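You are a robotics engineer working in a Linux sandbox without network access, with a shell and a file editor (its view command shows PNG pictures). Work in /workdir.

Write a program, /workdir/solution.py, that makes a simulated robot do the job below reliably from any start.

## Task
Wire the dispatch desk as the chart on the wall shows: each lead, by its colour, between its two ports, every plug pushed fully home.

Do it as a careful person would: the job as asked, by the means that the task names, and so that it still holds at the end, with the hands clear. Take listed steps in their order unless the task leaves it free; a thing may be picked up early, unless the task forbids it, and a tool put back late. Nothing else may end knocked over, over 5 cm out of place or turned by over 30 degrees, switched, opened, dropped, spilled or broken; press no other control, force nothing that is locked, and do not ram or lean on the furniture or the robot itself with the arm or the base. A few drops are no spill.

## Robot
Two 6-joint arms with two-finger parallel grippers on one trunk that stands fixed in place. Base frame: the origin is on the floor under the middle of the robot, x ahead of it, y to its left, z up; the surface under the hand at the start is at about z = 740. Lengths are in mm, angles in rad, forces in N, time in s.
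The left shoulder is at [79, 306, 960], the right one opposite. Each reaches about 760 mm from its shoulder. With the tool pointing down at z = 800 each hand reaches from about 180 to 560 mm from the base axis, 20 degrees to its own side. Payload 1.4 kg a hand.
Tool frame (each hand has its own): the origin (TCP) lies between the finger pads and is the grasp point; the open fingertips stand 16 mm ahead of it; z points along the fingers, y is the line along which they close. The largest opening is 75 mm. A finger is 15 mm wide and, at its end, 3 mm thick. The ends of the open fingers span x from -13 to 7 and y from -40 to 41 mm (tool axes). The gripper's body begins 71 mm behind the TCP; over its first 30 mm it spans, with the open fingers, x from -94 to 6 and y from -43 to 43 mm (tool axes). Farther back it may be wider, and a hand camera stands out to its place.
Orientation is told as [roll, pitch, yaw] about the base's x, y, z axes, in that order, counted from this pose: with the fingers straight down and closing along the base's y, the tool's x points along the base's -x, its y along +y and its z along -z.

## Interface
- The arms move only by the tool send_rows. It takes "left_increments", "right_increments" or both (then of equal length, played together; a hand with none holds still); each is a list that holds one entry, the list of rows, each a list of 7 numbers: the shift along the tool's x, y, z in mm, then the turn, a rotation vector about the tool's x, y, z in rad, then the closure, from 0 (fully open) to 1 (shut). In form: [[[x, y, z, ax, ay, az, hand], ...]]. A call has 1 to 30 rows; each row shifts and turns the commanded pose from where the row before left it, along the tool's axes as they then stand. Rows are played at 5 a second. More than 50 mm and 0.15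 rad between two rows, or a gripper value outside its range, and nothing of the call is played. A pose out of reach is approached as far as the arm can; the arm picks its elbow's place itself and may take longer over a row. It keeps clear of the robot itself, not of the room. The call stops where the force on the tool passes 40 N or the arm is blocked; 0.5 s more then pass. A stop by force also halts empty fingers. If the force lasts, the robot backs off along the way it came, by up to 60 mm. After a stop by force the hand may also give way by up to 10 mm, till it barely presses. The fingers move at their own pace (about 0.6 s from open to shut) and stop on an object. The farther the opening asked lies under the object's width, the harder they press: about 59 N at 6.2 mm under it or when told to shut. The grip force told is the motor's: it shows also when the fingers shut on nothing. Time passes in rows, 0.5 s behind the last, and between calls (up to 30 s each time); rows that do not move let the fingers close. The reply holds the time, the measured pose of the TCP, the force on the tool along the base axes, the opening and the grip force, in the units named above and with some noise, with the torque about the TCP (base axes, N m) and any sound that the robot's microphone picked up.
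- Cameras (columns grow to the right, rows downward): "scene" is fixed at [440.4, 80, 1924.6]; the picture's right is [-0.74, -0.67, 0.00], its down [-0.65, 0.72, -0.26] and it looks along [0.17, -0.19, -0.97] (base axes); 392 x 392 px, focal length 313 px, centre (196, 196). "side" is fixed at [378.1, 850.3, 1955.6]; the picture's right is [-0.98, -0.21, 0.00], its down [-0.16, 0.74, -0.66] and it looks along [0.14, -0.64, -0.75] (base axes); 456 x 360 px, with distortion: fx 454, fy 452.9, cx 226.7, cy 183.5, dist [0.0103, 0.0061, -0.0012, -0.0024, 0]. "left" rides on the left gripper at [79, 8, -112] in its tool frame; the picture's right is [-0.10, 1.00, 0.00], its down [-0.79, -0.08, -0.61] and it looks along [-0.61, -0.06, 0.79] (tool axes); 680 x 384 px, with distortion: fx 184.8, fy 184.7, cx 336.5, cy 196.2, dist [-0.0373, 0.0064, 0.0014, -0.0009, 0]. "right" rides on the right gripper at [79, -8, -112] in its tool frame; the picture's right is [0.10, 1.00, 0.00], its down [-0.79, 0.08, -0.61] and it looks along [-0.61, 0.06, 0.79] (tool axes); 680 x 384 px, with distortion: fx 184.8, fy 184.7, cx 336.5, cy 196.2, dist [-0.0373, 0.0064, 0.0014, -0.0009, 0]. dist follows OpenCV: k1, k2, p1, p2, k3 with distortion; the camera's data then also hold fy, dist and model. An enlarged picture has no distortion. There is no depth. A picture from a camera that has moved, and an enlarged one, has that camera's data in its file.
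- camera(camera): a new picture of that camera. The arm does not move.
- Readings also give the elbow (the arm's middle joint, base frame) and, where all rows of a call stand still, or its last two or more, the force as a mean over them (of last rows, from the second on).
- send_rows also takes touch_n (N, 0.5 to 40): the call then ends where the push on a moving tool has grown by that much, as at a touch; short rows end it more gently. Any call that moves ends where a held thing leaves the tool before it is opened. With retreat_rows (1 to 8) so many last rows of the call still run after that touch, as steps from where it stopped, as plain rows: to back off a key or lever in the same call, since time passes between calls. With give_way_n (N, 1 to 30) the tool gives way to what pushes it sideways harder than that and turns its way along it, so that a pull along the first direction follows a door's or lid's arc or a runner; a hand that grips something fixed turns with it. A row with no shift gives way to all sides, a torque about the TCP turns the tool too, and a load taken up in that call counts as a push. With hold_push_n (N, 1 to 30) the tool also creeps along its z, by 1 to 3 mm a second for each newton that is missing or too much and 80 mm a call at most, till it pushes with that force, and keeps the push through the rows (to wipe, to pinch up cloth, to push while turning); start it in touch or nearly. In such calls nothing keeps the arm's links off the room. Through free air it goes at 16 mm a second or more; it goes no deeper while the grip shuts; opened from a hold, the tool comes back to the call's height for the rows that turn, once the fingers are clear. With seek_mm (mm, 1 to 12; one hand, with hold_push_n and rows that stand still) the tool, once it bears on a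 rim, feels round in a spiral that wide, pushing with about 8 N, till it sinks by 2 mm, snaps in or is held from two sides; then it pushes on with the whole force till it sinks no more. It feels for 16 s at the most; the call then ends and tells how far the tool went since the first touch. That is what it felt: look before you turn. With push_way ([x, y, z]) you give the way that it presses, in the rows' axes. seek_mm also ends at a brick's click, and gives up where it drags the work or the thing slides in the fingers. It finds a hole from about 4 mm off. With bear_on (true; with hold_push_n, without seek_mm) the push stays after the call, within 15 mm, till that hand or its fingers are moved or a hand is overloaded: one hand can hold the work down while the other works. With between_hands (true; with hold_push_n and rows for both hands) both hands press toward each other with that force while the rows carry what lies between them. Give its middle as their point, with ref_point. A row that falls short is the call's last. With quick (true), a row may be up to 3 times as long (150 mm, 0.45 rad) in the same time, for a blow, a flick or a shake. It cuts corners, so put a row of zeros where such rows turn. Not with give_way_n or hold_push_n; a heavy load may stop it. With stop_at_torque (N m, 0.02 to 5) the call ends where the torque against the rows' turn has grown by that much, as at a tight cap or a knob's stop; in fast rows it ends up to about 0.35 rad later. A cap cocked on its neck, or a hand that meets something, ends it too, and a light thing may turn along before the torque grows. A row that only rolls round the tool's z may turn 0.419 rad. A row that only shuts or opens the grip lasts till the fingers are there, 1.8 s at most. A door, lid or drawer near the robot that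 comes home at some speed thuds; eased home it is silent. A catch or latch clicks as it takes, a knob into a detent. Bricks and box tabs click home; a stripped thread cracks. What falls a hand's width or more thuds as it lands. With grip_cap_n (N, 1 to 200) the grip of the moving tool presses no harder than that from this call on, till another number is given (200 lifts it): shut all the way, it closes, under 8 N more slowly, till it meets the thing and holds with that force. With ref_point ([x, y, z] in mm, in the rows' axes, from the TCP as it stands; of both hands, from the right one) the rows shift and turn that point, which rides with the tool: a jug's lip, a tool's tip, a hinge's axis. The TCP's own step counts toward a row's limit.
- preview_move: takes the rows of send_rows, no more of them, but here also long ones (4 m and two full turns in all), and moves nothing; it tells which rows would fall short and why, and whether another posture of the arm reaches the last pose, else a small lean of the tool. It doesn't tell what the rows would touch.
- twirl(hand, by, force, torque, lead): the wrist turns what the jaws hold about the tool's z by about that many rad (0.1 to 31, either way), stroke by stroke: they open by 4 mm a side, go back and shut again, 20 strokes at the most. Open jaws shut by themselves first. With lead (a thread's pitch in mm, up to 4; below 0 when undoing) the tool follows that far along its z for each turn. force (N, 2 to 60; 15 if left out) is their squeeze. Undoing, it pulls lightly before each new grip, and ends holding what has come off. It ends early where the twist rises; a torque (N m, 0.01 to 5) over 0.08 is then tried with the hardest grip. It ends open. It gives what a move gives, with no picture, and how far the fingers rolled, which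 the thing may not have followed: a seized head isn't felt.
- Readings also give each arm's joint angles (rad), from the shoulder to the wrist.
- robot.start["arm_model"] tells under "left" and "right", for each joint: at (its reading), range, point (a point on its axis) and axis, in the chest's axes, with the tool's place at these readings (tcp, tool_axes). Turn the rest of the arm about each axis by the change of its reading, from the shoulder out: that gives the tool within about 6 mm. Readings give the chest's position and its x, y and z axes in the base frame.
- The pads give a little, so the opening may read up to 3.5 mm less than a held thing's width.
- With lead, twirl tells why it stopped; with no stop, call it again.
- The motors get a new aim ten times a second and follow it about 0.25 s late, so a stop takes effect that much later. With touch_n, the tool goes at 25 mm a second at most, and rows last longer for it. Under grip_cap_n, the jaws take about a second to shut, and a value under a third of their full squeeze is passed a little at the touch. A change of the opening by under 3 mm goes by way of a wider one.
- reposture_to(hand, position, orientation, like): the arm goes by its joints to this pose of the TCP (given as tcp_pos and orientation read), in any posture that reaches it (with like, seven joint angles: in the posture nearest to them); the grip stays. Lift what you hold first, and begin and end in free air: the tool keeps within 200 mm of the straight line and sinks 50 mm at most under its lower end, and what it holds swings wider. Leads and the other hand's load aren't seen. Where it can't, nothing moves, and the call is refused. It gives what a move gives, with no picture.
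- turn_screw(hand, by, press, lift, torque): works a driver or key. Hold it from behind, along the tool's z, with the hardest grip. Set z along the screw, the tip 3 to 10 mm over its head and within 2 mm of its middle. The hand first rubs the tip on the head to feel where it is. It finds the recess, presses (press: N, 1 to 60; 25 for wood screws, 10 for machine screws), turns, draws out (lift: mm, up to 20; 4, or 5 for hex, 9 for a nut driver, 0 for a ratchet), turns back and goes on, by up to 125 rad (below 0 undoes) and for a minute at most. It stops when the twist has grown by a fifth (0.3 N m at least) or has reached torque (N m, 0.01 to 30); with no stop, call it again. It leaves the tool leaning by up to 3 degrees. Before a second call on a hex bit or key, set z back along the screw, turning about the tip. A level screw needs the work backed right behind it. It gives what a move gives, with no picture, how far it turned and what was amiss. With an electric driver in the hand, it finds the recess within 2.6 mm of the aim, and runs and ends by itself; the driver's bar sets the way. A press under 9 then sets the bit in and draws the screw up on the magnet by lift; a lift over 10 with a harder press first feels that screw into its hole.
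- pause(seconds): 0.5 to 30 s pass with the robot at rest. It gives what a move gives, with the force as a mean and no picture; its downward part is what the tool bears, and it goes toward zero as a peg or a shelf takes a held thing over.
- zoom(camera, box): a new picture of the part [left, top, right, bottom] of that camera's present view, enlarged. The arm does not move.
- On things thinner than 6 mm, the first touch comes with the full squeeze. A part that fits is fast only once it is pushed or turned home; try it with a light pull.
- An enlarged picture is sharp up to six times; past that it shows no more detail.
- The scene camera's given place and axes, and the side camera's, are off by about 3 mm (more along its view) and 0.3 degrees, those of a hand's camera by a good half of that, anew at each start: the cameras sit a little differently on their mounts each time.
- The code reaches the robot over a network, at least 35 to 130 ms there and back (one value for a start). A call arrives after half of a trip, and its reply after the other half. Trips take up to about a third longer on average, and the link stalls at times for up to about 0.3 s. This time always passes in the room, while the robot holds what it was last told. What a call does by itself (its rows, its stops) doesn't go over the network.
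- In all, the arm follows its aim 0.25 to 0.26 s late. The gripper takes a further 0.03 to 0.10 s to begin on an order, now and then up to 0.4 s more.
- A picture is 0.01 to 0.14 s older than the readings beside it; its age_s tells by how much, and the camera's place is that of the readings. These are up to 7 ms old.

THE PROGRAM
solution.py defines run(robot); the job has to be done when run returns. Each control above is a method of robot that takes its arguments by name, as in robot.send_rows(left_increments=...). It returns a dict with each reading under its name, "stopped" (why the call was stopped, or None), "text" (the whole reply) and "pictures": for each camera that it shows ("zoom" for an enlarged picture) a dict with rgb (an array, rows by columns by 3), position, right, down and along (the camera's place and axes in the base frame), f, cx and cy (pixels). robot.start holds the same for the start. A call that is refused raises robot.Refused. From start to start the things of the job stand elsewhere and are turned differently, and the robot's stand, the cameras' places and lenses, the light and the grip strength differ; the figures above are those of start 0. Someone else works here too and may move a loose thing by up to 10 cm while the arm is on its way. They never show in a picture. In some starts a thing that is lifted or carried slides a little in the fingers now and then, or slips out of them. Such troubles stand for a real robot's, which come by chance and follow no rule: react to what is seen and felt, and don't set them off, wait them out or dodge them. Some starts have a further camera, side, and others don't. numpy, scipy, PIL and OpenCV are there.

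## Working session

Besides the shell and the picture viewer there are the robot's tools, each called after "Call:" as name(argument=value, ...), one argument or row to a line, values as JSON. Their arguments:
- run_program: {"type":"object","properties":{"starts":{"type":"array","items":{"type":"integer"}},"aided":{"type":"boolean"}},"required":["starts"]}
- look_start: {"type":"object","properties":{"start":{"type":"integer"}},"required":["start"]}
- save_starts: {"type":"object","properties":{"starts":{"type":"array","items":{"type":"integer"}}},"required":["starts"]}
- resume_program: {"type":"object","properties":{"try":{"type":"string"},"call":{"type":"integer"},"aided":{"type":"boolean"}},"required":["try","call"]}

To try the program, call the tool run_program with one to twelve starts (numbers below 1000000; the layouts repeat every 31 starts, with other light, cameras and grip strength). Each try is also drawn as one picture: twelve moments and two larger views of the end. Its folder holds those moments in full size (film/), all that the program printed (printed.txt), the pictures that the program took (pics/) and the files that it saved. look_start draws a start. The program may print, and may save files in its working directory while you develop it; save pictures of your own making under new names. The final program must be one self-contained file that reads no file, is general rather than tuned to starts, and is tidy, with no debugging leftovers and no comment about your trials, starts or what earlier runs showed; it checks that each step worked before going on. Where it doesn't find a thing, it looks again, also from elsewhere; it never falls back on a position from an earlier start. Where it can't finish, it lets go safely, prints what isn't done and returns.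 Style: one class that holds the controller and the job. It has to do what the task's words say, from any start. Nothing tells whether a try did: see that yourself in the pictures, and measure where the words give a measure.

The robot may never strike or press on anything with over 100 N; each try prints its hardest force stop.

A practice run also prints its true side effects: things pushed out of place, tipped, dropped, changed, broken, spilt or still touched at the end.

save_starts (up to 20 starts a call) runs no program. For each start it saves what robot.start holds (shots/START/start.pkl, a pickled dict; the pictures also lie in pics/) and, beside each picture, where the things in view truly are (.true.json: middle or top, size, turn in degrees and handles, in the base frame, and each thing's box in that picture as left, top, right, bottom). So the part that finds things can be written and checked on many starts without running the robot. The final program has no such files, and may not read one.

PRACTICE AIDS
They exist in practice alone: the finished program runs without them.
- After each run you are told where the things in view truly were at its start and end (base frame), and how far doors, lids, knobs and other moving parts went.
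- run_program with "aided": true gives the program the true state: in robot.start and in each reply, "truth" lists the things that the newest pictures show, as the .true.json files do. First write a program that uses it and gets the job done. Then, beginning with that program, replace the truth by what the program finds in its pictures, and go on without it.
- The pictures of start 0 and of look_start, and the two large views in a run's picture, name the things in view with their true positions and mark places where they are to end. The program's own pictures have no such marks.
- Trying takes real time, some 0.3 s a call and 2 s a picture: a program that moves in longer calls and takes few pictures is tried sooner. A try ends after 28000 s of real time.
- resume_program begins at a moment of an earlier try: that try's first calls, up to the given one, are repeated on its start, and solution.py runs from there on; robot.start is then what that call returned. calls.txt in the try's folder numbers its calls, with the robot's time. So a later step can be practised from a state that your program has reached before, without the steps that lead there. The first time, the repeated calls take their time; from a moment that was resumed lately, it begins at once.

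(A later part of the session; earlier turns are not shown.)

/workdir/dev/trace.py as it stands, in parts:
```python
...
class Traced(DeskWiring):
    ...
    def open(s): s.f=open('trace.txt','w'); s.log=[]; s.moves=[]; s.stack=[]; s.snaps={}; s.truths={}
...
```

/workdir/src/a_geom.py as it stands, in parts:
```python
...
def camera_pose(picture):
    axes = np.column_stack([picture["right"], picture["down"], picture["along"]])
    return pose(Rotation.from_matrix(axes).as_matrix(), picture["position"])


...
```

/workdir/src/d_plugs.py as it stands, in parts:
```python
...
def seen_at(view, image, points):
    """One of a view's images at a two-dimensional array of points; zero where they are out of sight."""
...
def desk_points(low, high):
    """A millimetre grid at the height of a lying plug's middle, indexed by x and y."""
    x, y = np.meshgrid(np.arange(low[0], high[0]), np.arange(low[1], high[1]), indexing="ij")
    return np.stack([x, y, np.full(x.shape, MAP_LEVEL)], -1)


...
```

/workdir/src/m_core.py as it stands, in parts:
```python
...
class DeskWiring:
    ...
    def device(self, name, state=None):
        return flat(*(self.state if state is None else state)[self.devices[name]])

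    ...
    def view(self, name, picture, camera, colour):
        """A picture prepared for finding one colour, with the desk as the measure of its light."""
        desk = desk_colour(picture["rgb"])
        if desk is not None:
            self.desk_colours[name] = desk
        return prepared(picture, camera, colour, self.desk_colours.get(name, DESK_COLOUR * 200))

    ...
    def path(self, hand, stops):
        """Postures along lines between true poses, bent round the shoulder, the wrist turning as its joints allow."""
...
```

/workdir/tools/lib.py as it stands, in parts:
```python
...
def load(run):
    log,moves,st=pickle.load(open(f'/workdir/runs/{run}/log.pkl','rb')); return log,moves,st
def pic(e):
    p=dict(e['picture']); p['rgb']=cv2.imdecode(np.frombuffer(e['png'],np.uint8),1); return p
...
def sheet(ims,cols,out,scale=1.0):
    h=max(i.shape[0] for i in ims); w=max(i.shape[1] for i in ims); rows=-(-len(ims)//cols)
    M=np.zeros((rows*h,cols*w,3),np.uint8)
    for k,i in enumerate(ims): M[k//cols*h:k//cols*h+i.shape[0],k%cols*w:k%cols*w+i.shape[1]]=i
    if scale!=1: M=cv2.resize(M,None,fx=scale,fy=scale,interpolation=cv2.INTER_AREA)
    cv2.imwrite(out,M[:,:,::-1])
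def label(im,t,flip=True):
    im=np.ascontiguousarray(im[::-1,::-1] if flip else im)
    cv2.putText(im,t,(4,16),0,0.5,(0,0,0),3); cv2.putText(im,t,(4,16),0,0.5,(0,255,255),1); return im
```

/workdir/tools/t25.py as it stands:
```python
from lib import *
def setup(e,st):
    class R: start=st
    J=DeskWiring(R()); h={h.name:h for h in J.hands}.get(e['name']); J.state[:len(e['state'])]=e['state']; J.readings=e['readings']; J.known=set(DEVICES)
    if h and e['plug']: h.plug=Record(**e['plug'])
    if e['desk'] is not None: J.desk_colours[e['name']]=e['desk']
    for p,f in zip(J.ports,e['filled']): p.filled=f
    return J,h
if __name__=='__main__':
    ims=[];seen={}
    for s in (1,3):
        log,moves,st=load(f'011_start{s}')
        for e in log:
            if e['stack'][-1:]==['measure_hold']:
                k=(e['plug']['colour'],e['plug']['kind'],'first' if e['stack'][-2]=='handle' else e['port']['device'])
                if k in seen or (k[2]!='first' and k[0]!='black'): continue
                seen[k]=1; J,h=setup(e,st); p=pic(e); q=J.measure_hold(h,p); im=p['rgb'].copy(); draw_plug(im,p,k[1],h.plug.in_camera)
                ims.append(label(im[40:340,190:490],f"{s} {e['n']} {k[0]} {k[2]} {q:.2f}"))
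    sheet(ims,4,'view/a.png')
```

View /workdir/view/b.png

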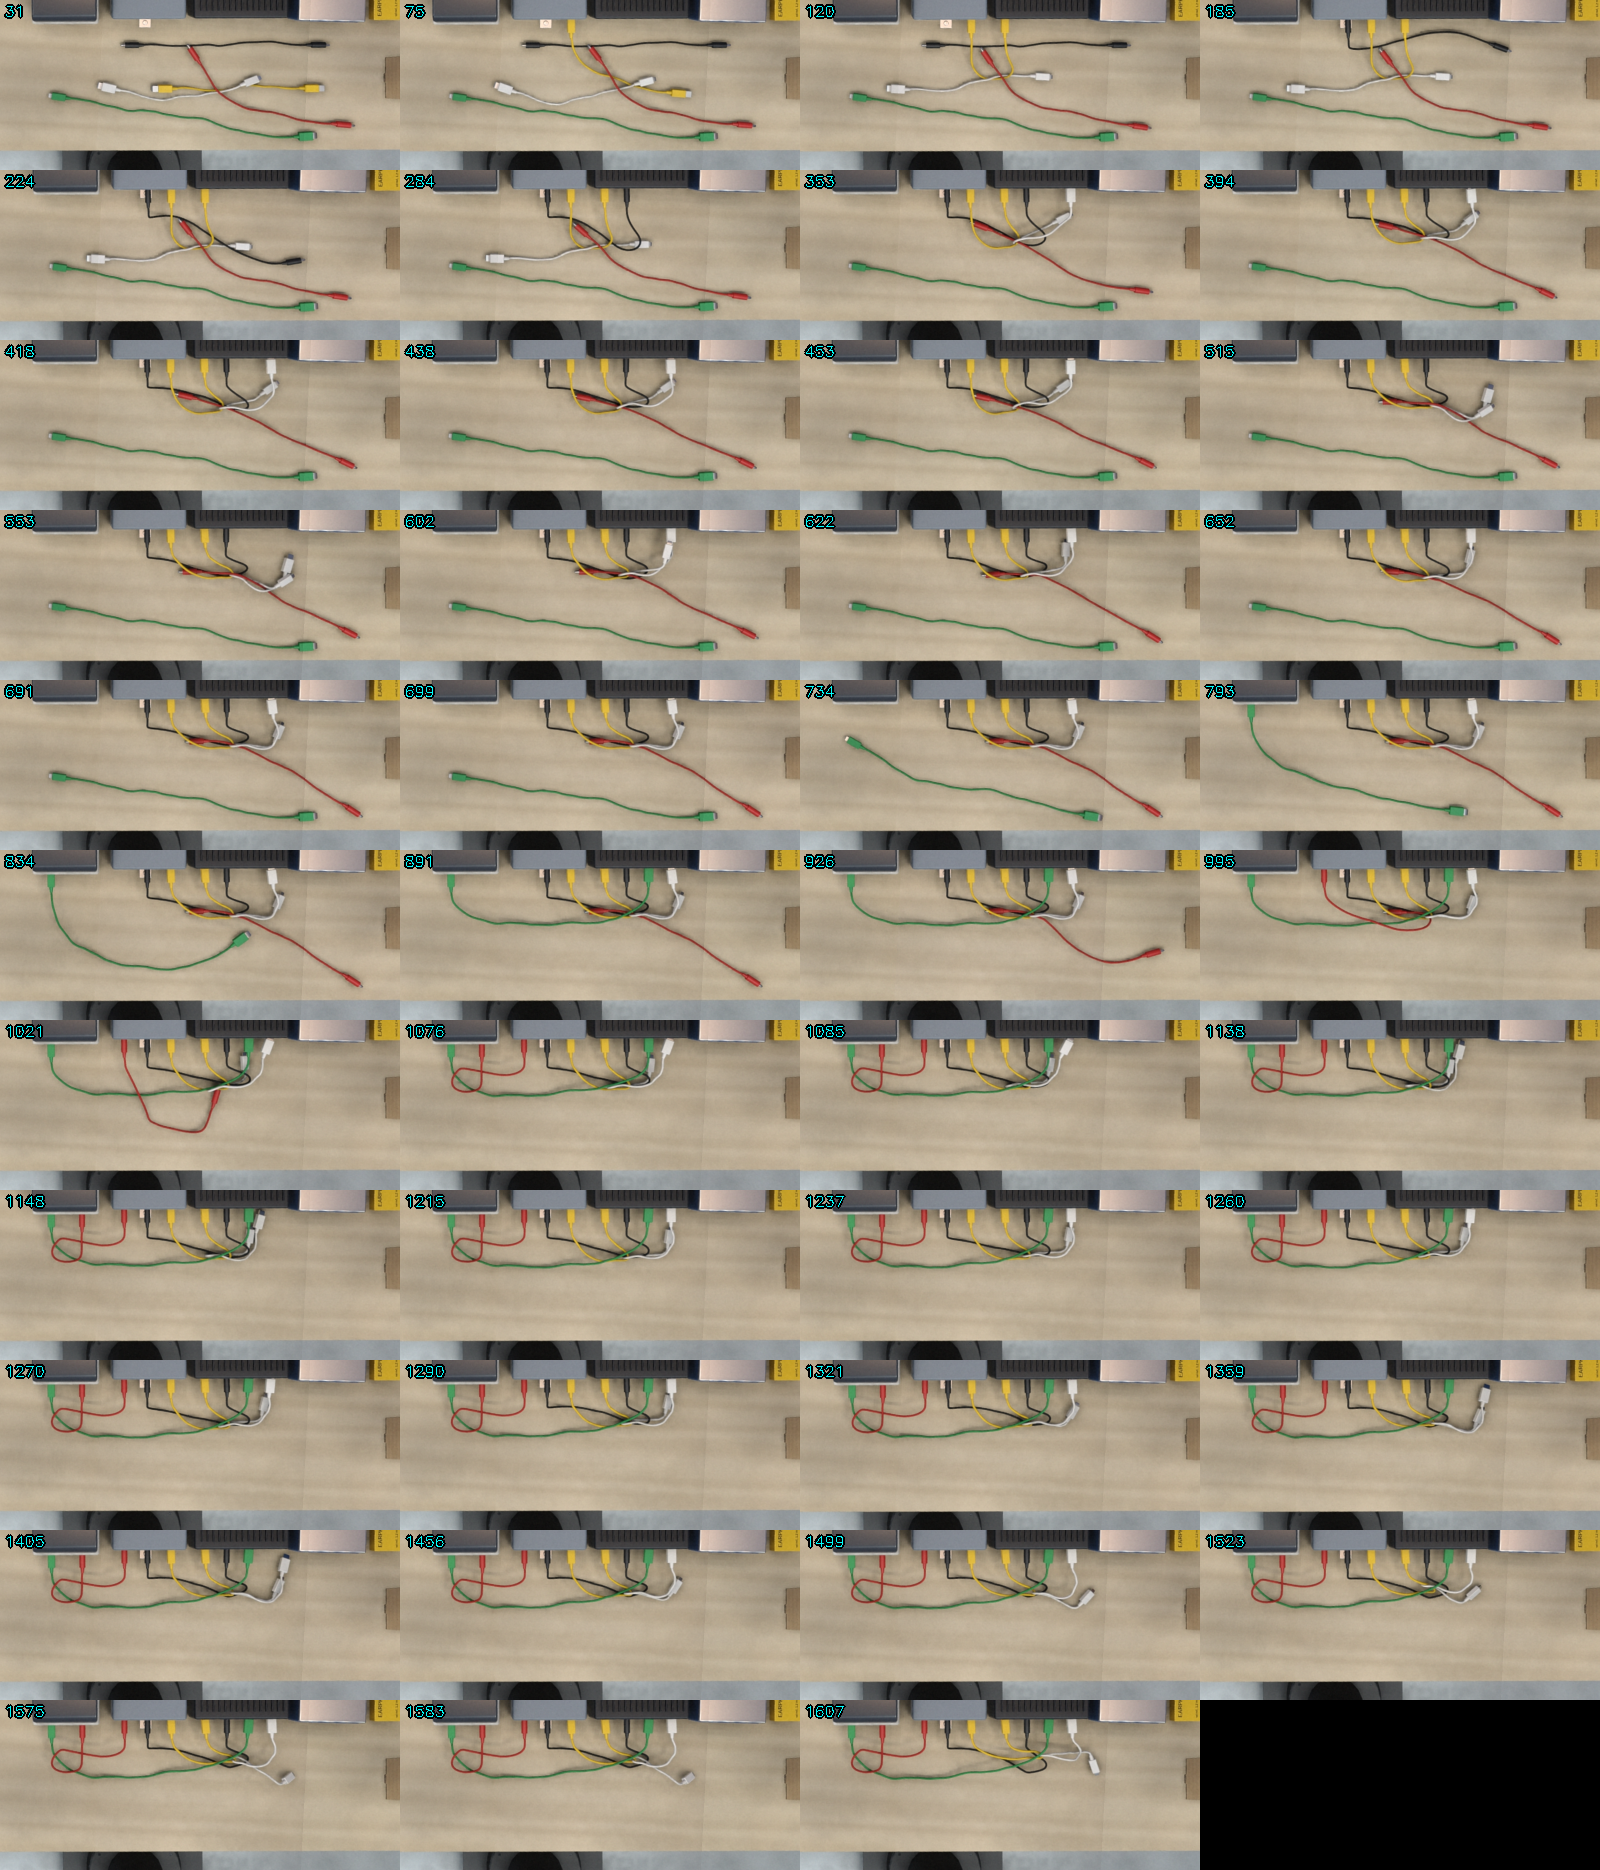

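View /workdir/view/a.png

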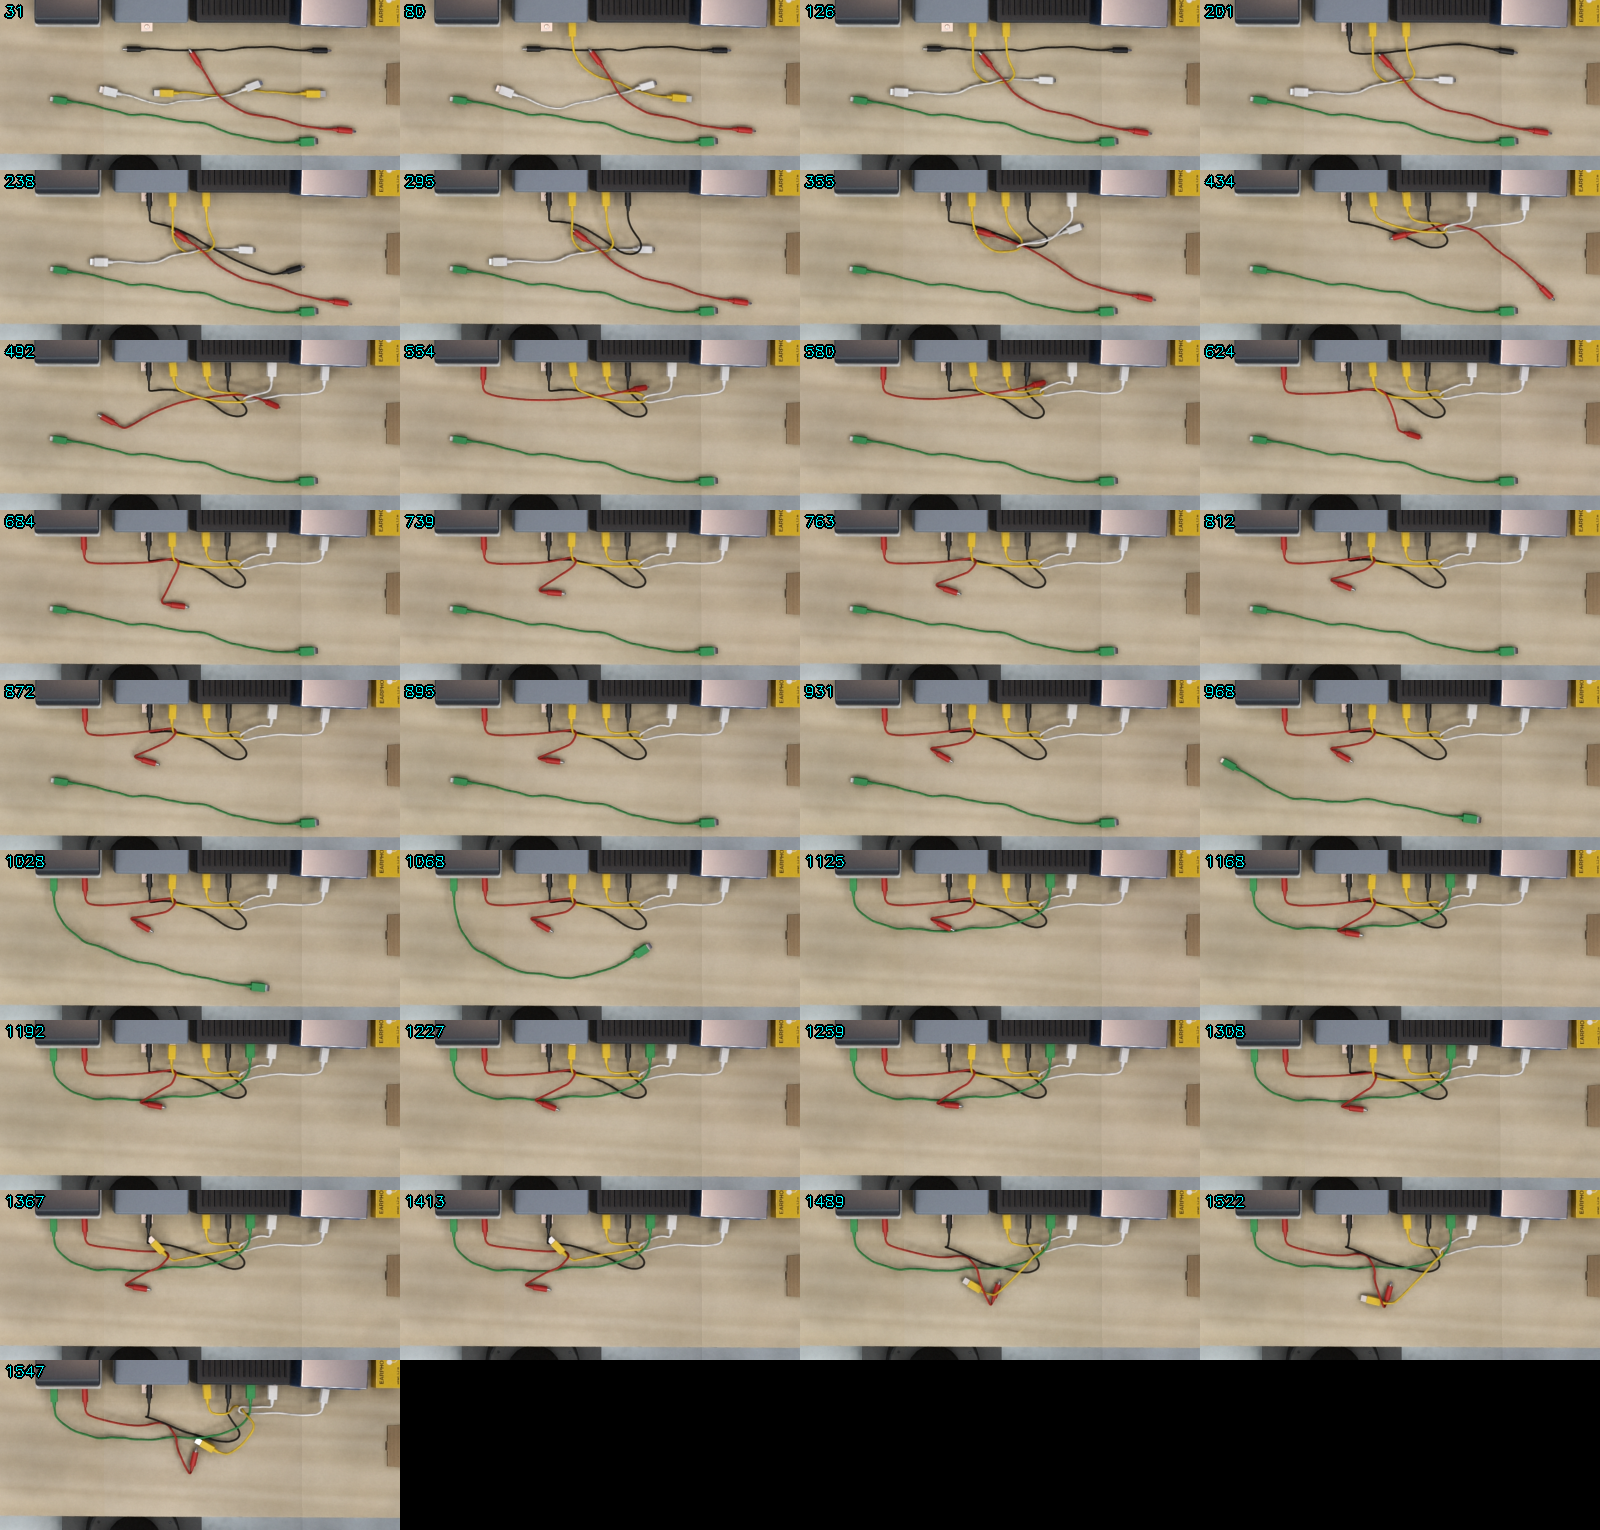

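```bash
cd /workdir && ls shots | sort -n | tr '\n' ' '; python3 - <<'E'
import json,glob,os
rows=[]
for s in sorted(map(int,os.listdir('shots'))):
    f=glob.glob(f'shots/{s}/pics/*scene*.true.json')
    if not f: continue
    d=json.load(open(f[0]))
    things=d if isinstance(d,list) else d.get('things',d)
    if s==0: print(str(things)[:600])
    leads=[(t['name'][:1],[round(x) for x in t['middle'][:2]]) for t in things if t['name'].endswith('lead')]
    rows.append((s%31,s,leads))
for r in sorted(rows): print(r)
E
```

```text
0 1 2 3 4 5 6 7 8 9 10 11 12 13 14 15 16 17 18 19 20 21 22 23 24 25 26 27 28 29 30 500001 500102 500203 500304 500405 500506 500607 500708 500809 500910 501011 501112 501213 501314 501415 501516 501617 501718 501819 501920 [{'name': 'white lead', 'centre': [298.0, -57.0, 743.0], 'corners': [[287.0, 66.0, 745.0], [310.0, -181.0, 745.0], [310.0, -181.0, 745.0], [287.0, 66.0, 745.0]], 'top_z': 745.0, 'box': [232, 251, 270, 307]}, {'name': 'white plug', 'centre': [285.0, 87.0, 745.0], 'size': [17.0, 10.0, 47.0], 'yaw': 5.0, 'tilt': 90, 'foot_top_z': [740.0, 750.0], 'box': [223, 306, 232, 319]}, {'name': 'white plug', 'centre': [311.0, -201.0, 745.0], 'size': [14.0, 10.0, 44.0], 'yaw': -175.0, 'tilt': 90, 'foot_top_z': [740.0, 750.0], 'box': [269, 241, 277, 251]}, {'name': 'red lead', 'centre': [338.0, -163.0, 743.0]Traceback (most recent call last):
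  File "<stdin>", line 9, in <module>
KeyError: 'middle'
```

```bash
cd /workdir && python3 - <<'E'
import json,glob,os,pickle
rows=[]
for s in sorted(map(int,os.listdir('shots'))):
    f=glob.glob(f'shots/{s}/pics/*scene*.true.json')
    things=json.load(open(f[0]))
    leads=' '.join(f"{t['name'][:1]}{t['centre'][0]:.0f},{t['centre'][1]:.0f}" for t in things if t['name'].endswith('lead'))
    rows.append((s%31,s,leads))
for r in sorted(rows): print(*r)
E
sed -n 1,60p tools/fake.py; cat dev/trace.py
```

```text
# dry run of survey + planning on logged scene pictures: fake.py run n
from t25 import *
exec(open('/workdir/dev/trace.py').read())
def fake(run,n,out=sys.stdout):
    log,moves,st=load(run); es=[e for e in log if n<=e['n']<n+3]; it=iter(es)
    class R:
        start=st; Refused=Exception
        def zoom(s,camera,box): return {'text':'','pictures':{'zoom':pic(next(it))}}
    os.chdir('/tmp'); J=Traced(R()); os.chdir('/workdir'); J.f=out; e=es[0]
    J.state[:len(e['state'])]=e['state']; J.registered=len(J.state)==len(e['state']); J.readings=e['readings']; J.known=set(DEVICES); J.sought=set()
    for p,f in zip(J.ports,e['filled']): p.filled=f
    for h in J.hands: h.parked=True
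    J.survey(); return J,e
def mapview(J):
    d=J.desk; top=np.zeros(d.points.shape,np.float32)
    for t in d.tiles: v=J.view('scene',t.picture,t.camera,'black'); top[:,t.own]=seen_at(v,v.balanced,d.points[:,t.own])
    im=np.uint8(np.clip(top*200,0,255)); im[d.free^ndimage.binary_erosion(d.free)]=(255,0,255)
    im[d.leads['white']>0.5]=(0,255,255); return im
if __name__=='__main__':
    ims=[]
    for a in sys.argv[1:]:
        run,n=a.split(':'); J,e=fake(run,int(n)); print('next',J.next_lead(),[J.shows_plug(p) for p in J.ports if p.filled]); ims.append(label(mapview(J),a))
        for c in CHART:
            if J.open_ports(c):
                pairs=J.assign(c,DeskWiring.search_from_above(J,c)); t=time.time(); g=DeskWiring.next_grasp(J,pairs)
                print(c,brief([p[1] for p in pairs]),g and _h(J,g)[1:4],round(time.time()-t,1))
    sheet(ims,2,'view/a.png',0.65)


import pickle, time, traceback, copy
np.set_printoptions(precision=1,suppress=True,linewidth=200)
CAP=2200
def extra(st): return [l for l in st['text'].split('\n') if not l.startswith(('left_','right_','t:','chest','left joints','right joints','stops so far'))]
def show(T): return np.r_[T[:3,3],np.degrees(turn_vector(T[:3,:3]))]
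class Enough(BaseException): pass
class Proxy:
    def __init__(s,r,start=None,n=0): s.r=r; s.start=start or r.start; s.Refused=r.Refused; s.n=n; s.truth=r.start.get('truth'); s.t0=r.start['t']; s.dead=False
    def __getattr__(s,k):
        def call(**kw):
            if s.dead: raise Enough()
            s.n+=1; out=getattr(s.r,k)(**kw); s.truth=out.get('truth',s.truth); s.dead=out.get('t',0)>s.t0+CAP
            return out
        return call
class Traced(DeskWiring):
    def __init__(s,robot):
        super().__init__(Proxy(robot)); s.open()
    def open(s): s.f=open('trace.txt','w'); s.log=[]; s.moves=[]; s.stack=[]; s.snaps={}; s.truths={}
    def snap(s): s.snaps[s.robot.n]=copy.deepcopy({k:v for k,v in vars(s).items() if k not in('robot','f','log','moves','stack','snaps','truths','desk','readings','run')})
    def say(s,*a): print(f"[{s.robot.n} {s.readings['t']:.0f}]"+' '*len(s.stack),*a,file=s.f,flush=True)
    def true_plug(s,h,colour=None,dev=None):
        colour=colour or h.plug.colour
        T=[t for t in s.robot.truth or [] if t['name']==colour+' plug']
        if not T: return ''
        t=min(T,key=lambda t:np.linalg.norm(t['centre']-s.tool(h)[:3,3]))
        return f"TRUE {t['centre']} yaw {wrap(t['yaw']+90)} tilt {t['tilt']} "+' '.join(f"dev {d['centre'][:2]} {wrap(d['yaw']+90)}" for d in s.robot.truth if d['name'].split()[-1]==dev and 'yaw' in d)
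    def enlarged(s,name,pixel,factor):
        p=super().enlarged(name,pixel,factor); h={h.name:h for h in s.hands}.get(name)
        s.log.append(dict(n=s.robot.n,name=name,stack=list(s.stack),picture={k:v for k,v in p.items() if k!='rgb'},png=cv2.imencode('.png',p['rgb'])[1].tobytes(),truth=s.robot.truth,state=s.state.copy(),doubt=np.float32(s.doubt),
            camera=s.camera(h) if h else None,tool=s.tool(h) if h else None,plug={**vars(h.plug),'views':{}} if h and h.plug else None,readings={k:v for k,v in s.readings.items() if k not in('pictures','truth','arm_model')},desk=s.desk_colours.get(name),
            port=dict(vars(s.port)) if getattr(s,'port',None) else None,guess=getattr(s,'guess',None),filled=[p.filled for p in s.ports]))
        return p
    def play(s,h,postures):
        ok=super().play(h,postures); e=extra(s.readings)
        s.moves.append((s.robot.n,h.name,list(s.stack),joint_angles(h.arm,h.aim),s.read_angles(h),s.readings[h.name+'_wrist_force'],len(postures),s.readings[h.name+'_opening'])); s.truths[s.robot.n]=s.robot.truth
        if e: s.say('!',e)
        return ok
def hook(name,before=None,after=None):
    if not hasattr(DeskWiring,name): return
    def f(s,*a,**k):
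        if name=='step': s.snap()
        if before: s.say(name,*before(s,*a))
        s.stack.append(name); t=time.process_time()
        try: r=getattr(DeskWiring,name)(s,*a,**k)
        except Exception as e:
            if not getattr(e,'said',0): s.say('SETBACK',e); e.said=1
            raise
        finally: s.stack.pop()
        if after: s.say(name,'->',*after(s,r,*a),f'cpu {time.process_time()-t:.1f}' if time.process_time()-t>1 else '')
        return r
    setattr(Traced,name,f)
def _h(s,g):
    s.port=p=g.port; s.guess=g.plug; return (p.colour,p.device,g.way,g.gap,'CROWDED'*int(g.crowded),round(g.cost),middle_of(g.plug)[:2].round(),round(heading(g.plug)))
def _i(s,p): s.port=p; return (p.colour,p.device)
brief=lambda r:','.join(f"({f.kind} {middle_of(f.pose)[0]:.0f} {middle_of(f.pose)[1]:.0f} {heading(f.pose):.0f} m{f.merit:.2f})" for f in r)
force=lambda s,h:s.readings[h.name+'_wrist_force']
heldtip=lambda s,h: show(leaning((0,0,0),0,LEAN)@s.held(h))
hook('handle',_h)
hook('tug',lambda s,c,e:(c,e))
hook('tug_goal',None,lambda s,r,h,t,sp,*a:(h.name,sp,r[:3,3]))
hook('inspect',_i,lambda s,r,p:(p.filled,))
hook("discover",None,lambda s,r,*a:(r,))
hook("look_at_fingers",None,lambda s,r,h:(h.fingers_seen,s.state[h.mount][:3]))
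hook("track",None,lambda s,r,*a:(r,))
hook('find_devices',None,lambda s,r:[s.state[p].round(1) for n,p in s.devices.items()])
hook('survey',None,lambda s,r:(s.state[s.scene],s.desk.edge,round(s.desk.front)))
hook('register',lambda s:[s.state[p].round(1) for n,p in s.devices.items()],lambda s,r:[s.state[p].round(1) for n,p in s.devices.items()])
hook('search_from_above',None,lambda s,r,c:(c,brief(r),))
hook('search_by_hand',None,lambda s,r,c:(c,brief(r),))
hook('next_grasp',None,lambda s,r,p:(len(p),))
hook('look_at_lying',None,lambda s,r,h,c,*a:(r.kind,round(r.merit,2),apply(r.pose,((PLUGS[r.kind].tip[0]-38)/2,0,0)),np.round(attitude(r.pose)),s.true_plug(h,c)))
hook('grip',None,lambda s,r,h,o:(round(o,1),r,'z',round(apply(s.tool(h),FINGERTIP)[:,2].min()-DESK,1),force(s,h)))
hook('measure_hold',None,lambda s,r,h,*a:(round(r,2),heldtip(s,h)))
hook('look_at_port',None,lambda s,r,h,p,*a:(bool(r),s.tip(h,p) if h.plug else '',s.state[s.devices[p.device]],s.true_plug(h,p.colour,p.device)))
hook('aim',None,lambda s,r,h,p,o:(o,s.tip(h,p),force(s,h),s.true_plug(h)))
hook('feed',None,lambda s,r,h,p,o:(s.tip(h,p),force(s,h),s.true_plug(h,None,p.device)))
hook('press',None,lambda s,r,h,p,F,*a:(f'F {F:.1f}',s.tip(h,p),show(inverse(s.port_pose(p))@s.tool(h)@s.held(h))[3:],force(s,h),s.true_plug(h,None,p.device)))
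hook('push_home',None,lambda s,r,*a:(r,))
hook('back_out',None,lambda s,r,*a:(r,))
hook('resting_place',None,lambda s,r,h,*a:(middle_of(r[1]).round(),np.round(attitude(r[1])),h.name[0],round(r[0])))
for n in ('advance','grip_in_port','seat','step','take','bring','lay_down','let_go','travel','steer'): hook(n)
hook('tighten',_i)
hook('turn_flat',lambda s,h,p:(h.name,),lambda s,r,h,p:(h.plug.on_side,))
hook('meeting_place',None,lambda s,r,h,p:(middle_of(r[0]),np.round(attitude(r[0])),[np.round(g[:3,0],1) for g in r[1]]))
hook('find_offered',None,lambda s,r,h,g:(r-(s.tool(h)@s.held(h))[:3,3],s.true_plug(h)))
hook('grip_nose'); hook('press_tight')
hook('look_at_seated',None,lambda s,r,p:(r[0].name,None if r[1] is None else show(inverse(s.port_pose(p))@r[1])))
hook('descend',None,lambda s,r,*a:(round(r,1),))
def go(J):
    try: J.run()
    except Enough: print('time cap')
    except Exception: J.say(traceback.format_exc()); print(traceback.format_exc()[-400:])
    finally:
        pickle.dump((J.log,J.moves,dict(J.robot.start)),open('log.pkl','wb')); pickle.dump(J.snaps,open('snaps.pkl','wb')); pickle.dump(J.truths,open('truths.pkl','wb'))
def resumed(robot,run,n):
    J=Traced.__new__(Traced); vars(J).update(pickle.load(open(f'/workdir/runs/{run}/snaps.pkl','rb'))[n])
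    J.robot=Proxy(robot,pickle.load(open(f'/workdir/runs/{run}/log.pkl','rb'))[2],n); J.readings=robot.start; J.desk=None; J.open(); vars(J).setdefault('to_tighten',[]); [vars(p).setdefault('fumbles',0) for p in J.ports]; [vars(h).setdefault('wary',False) for h in J.hands]
    return J
def run(robot): go(Traced(robot))
def resumed_mid(robot,run,n):
    S=pickle.load(open(f'/workdir/runs/{run}/snaps.pkl','rb')); J=resumed(robot,run,max(k for k in S if k<=n)); J.robot.n=n
    log,moves,_=pickle.load(open(f'/workdir/runs/{run}/log.pkl','rb')); e=[e for e in log if e['n']<=n][-1]; m=[m for m in moves if m[0]<=n][-1]
    h=J.hands[m[1]=='right']; J.state=e['state']; J.doubt=np.float64(e['doubt']); J.doubt+=np.diag(np.diag(J.doubt))*1e-4; h.aim=arm_chain(h.arm,m[3])[0]; h.parked=False
    if e['plug']: h.plug=Record(**e['plug']); h.opening=0.0
    J.port=[p for p in J.ports if (p.colour,p.device)==(e['port']['colour'],e['port']['device'])][0]
    return J,h,J.portTraceback (most recent call last):
  File "<stdin>", line 6, in <module>
  File "<stdin>", line 6, in <genexpr>
TypeError: string indices must be integers, not 'str'
```

```bash
cd /workdir && python3 - <<'E'
import json,glob,os,pickle
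rows=[]
def L(things): return ' '.join(f"{t['name'][:1]}{t['centre'][0]:.0f},{t['centre'][1]:.0f}" for t in things if isinstance(t,dict) and t['name'].endswith('lead'))
for s in sorted(map(int,os.listdir('shots'))):
    f=glob.glob(f'shots/{s}/pics/*scene*.true.json')
    things=json.load(open(f[0]))
    if isinstance(things,dict): things=[v for v in things.values() if isinstance(v,list)][0]
    rows.append((s%31,s,L(things)))
seen=set()
for d in glob.glob('runs/0[23]*_start*'):
    s=int(d.split('start')[1])
    if s>30 and s not in seen and os.path.exists(d+'/truths.pkl') and d[5:8] in('023','028','030'):
        seen.add(s); T=pickle.load(open(d+'/truths.pkl','rb')); rows.append((s%31,s,L(T[min(T)])))
for r in sorted(rows): print(*r)
E
```

```text
0 0 w298,-57 r338,-163 y463,-180 b371,-199 g430,-157
0 22010 w298,-57 r338,-163 y463,-180 b371,-199 g430,-157
1 1 w292,-78 r312,-20 y376,-10 b409,26 g470,-23
1 1024 w292,-78 r312,-20 y376,-10 b409,26 g470,-22
2 2 w255,-112 r302,-137 y326,-70 b356,-106 g410,-139
2 2017 w255,-112 r302,-137 y326,-70 b356,-106 g410,-139
2 500001 w255,-112 r302,-137 y326,-70 b356,-106 g410,-139
3 3 w285,-188 r351,-279 y376,-210 b408,-210 g475,-176
3 3010 w285,-188 r351,-279 y376,-210 b408,-210 g475,-176
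3 500405 w285,-188 r351,-279 y376,-210 b408,-210 g475,-176
4 4 w364,-45 r343,-202 y376,-160 b464,-134 g315,-48
4 4003 w364,-45 r343,-202 y376,-160 b464,-134 g315,-48
4 19007 w364,-45 r343,-202 y376,-160 b464,-134 g315,-48
4 500809 w364,-45 r343,-202 y376,-160 b464,-134 g315,-48
5 5 w254,-72 r275,-124 y326,-110 b360,-112 g398,-111
5 5027 w253,-72 r275,-124 y326,-110 b360,-112 g398,-111
5 26014 w253,-72 r275,-124 y326,-110 b360,-112 g398,-111
5 501213 w253,-72 r275,-124 y326,-110 b360,-112 g398,-111
6 6 w240,-80 r393,-74 y326,-160 b363,-179 g419,-213
6 6020 w240,-80 r393,-74 y326,-160 b363,-179 g419,-213
6 501617 w240,-80 r393,-74 y326,-160 b363,-179 g419,-213
7 7 w244,1 r268,45 y326,-60 b360,-40 g395,-27
7 7013 w244,1 r268,45 y326,-60 b360,-40 g395,-27
8 8 w238,-115 r285,-208 y322,-62 b386,-117 g396,-98
8 11013 w238,-115 r285,-208 y322,-62 b386,-117 g396,-99
8 16004 w238,-115 r285,-208 y322,-62 b386,-117 g396,-99
9 9 w244,8 r352,-159 y347,-100 b373,-99 g428,-36
9 12037 w244,8 r352,-159 y347,-100 b373,-99 g428,-36
9 23011 w244,9 r352,-159 y347,-100 b373,-98 g428,-36
10 10 w240,-86 r290,-215 y326,-160 b424,-174 g442,-165
10 500102 w240,-86 r290,-215 y326,-160 b424,-174 g442,-165
11 11 w259,60 r259,-46 y327,-36 b401,21 g430,-46
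11 500506 w259,59 r259,-46 y327,-36 b401,21 g430,-46
12 12 w294,-108 r278,-12 y480,-106 b361,8 g467,-95
12 13001 w294,-108 r278,-12 y480,-107 b361,8 g467,-95
12 500910 w294,-108 r278,-12 y480,-106 b361,8 g467,-95
13 13 w303,3 r331,-35 y376,-10 b432,-73 g453,-60
13 8011 w303,3 r331,-35 y376,-10 b432,-73 g453,-60
13 20008 w303,3 r331,-35 y376,-10 b432,-73 g453,-60
13 501314 w303,3 r331,-35 y376,-10 b432,-73 g453,-60
14 14 w263,-178 r294,-160 y326,-160 b345,-146 g356,-154
14 9035 w263,-178 r294,-160 y326,-160 b345,-146 g356,-154
14 27015 w263,-178 r294,-160 y326,-160 b345,-146 g357,-154
14 501718 w263,-178 r294,-160 y326,-160 b345,-146 g356,-154
15 15 w292,-49 r344,-73 y376,-60 b436,21 g467,-108
16 16 w446,-51 r471,-197 y377,-157 b408,-160 g450,-56
16 10029 w446,-51 r471,-197 y377,-157 b408,-160 g450,-56
17 17 w233,-15 r287,93 y326,-10 b408,-8 g364,129
17 17005 w233,-15 r287,93 y326,-10 b408,-7 g364,129
18 18 w244,-50 r284,46 y412,27 b342,13 g371,20
18 24012 w244,-50 r284,46 y412,27 b342,13 g371,20
18 500203 w244,-50 r284,46 y412,27 b342,13 g371,20
19 19 w284,62 r331,27 y377,30 b408,-10 g439,-11
19 500607 w284,62 r331,27 y377,30 b408,-10 g439,-11
20 20 w292,-88 r336,-115 y379,-110 b430,-8 g404,-94
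20 501011 w292,-88 r336,-115 y379,-110 b430,-8 g404,-94
21 21 w247,-189 r254,-146 y326,-160 b394,-59 g408,-138
21 14002 w247,-189 r254,-146 y326,-160 b394,-59 g408,-138
21 501415 w247,-189 r254,-146 y326,-160 b394,-59 g408,-138
22 22 w296,-155 r294,-46 y381,-109 b449,-31 g405,-107
22 21009 w296,-154 r294,-46 y381,-109 b449,-31 g405,-106
22 501819 w296,-155 r294,-46 y381,-109 b449,-31 g405,-107
23 23 w295,-42 r326,-103 y372,-60 b387,-19 g435,0
23 28016 w295,-42 r326,-103 y372,-60 b387,-19 g435,0
24 24 w252,-10 r247,-120 y326,-110 b358,-56 g405,-23
25 25 w301,-259 r390,-113 y372,-213 b291,-122 g456,-103
26 26 w234,-149 r424,-198 y326,-110 b347,-8 g388,-111
26 18006 w234,-149 r424,-198 y326,-110 b347,-8 g388,-111
26 500304 w234,-149 r424,-198 y326,-110 b347,-8 g388,-111
27 27 w300,-107 r343,-137 y466,-139 b391,-157 g320,-69
27 25013 w300,-107 r343,-137 y466,-139 b391,-157 g320,-69
27 500708 w300,-107 r343,-137 y466,-139 b391,-157 g320,-69
28 28 w283,-142 r334,-176 y376,-160 b429,-208 g472,-118
28 501112 w283,-142 r334,-176 y376,-160 b429,-208 g472,-118
29 29 w250,-77 r286,-9 y326,-60 b412,27 g414,-104
29 501516 w250,-77 r286,-9 y326,-60 b412,27 g414,-104
30 30 w250,-107 r293,-5 y326,-110 b421,-157 g377,4
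30 15003 w250,-107 r293,-5 y326,-110 b421,-156 g377,4
30 501920 w250,-107 r293,-5 y326,-110 b421,-157 g377,4
```

```bash
cd /workdir && cat tools/t25.py | head -50; cat > tools/firsts.py <<'E'
# first survey of one run per layout
from fake import *
import glob
runs={}
for d in sorted(glob.glob('runs/0[123]*_start*')):
    if d[5:8] in ('016','018','019','022','023','028','030') and os.path.exists(d+'/log.pkl'): runs[int(d.split('start')[1])%31]=d[5:]
if __name__=='__main__':
    ims=[]
    for k in sorted(runs):
        log,moves,st=load(runs[k]); sc=[e for e in log if e['name']=='scene']; e=sc[0]
        J,_=setup(e,st); c=J.device('computer')[:2,3]; pts=desk_points(c-(300,330),c+(40,470)); top=np.zeros(pts.shape,np.float32)
        for j in (0,2,1):
            p=pic(sc[j]); v=J.view('scene',p,camera_pose(p),'black'); t=seen_at(v,v.balanced,pts); top[t.any(2)]=t[t.any(2)]
        ims.append(label(cv2.resize(np.uint8(np.clip(top*200,0,255)),None,fx=.6,fy=.6,interpolation=cv2.INTER_AREA),f'{k} {runs[k]}'))
    sheet(ims,4,'view/a.png')
E
python3 tools/firsts.py
```

```text
from lib import *
def setup(e,st):
    class R: start=st
    J=DeskWiring(R()); h={h.name:h for h in J.hands}.get(e['name']); J.state[:len(e['state'])]=e['state']; J.readings=e['readings']; J.known=set(DEVICES)
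    if h and e['plug']: h.plug=Record(**e['plug'])
    if e['desk'] is not None: J.desk_colours[e['name']]=e['desk']
    for p,f in zip(J.ports,e['filled']): p.filled=f
    return J,h
if __name__=='__main__':
    ims=[];seen={}
    for s in (1,3):
        log,moves,st=load(f'011_start{s}')
        for e in log:
            if e['stack'][-1:]==['measure_hold']:
                k=(e['plug']['colour'],e['plug']['kind'],'first' if e['stack'][-2]=='handle' else e['port']['device'])
                if k in seen or (k[2]!='first' and k[0]!='black'): continue
                seen[k]=1; J,h=setup(e,st); p=pic(e); q=J.measure_hold(h,p); im=p['rgb'].copy(); draw_plug(im,p,k[1],h.plug.in_camera)
                ims.append(label(im[40:340,190:490],f"{s} {e['n']} {k[0]} {k[2]} {q:.2f}"))
    sheet(ims,4,'view/a.png')
```

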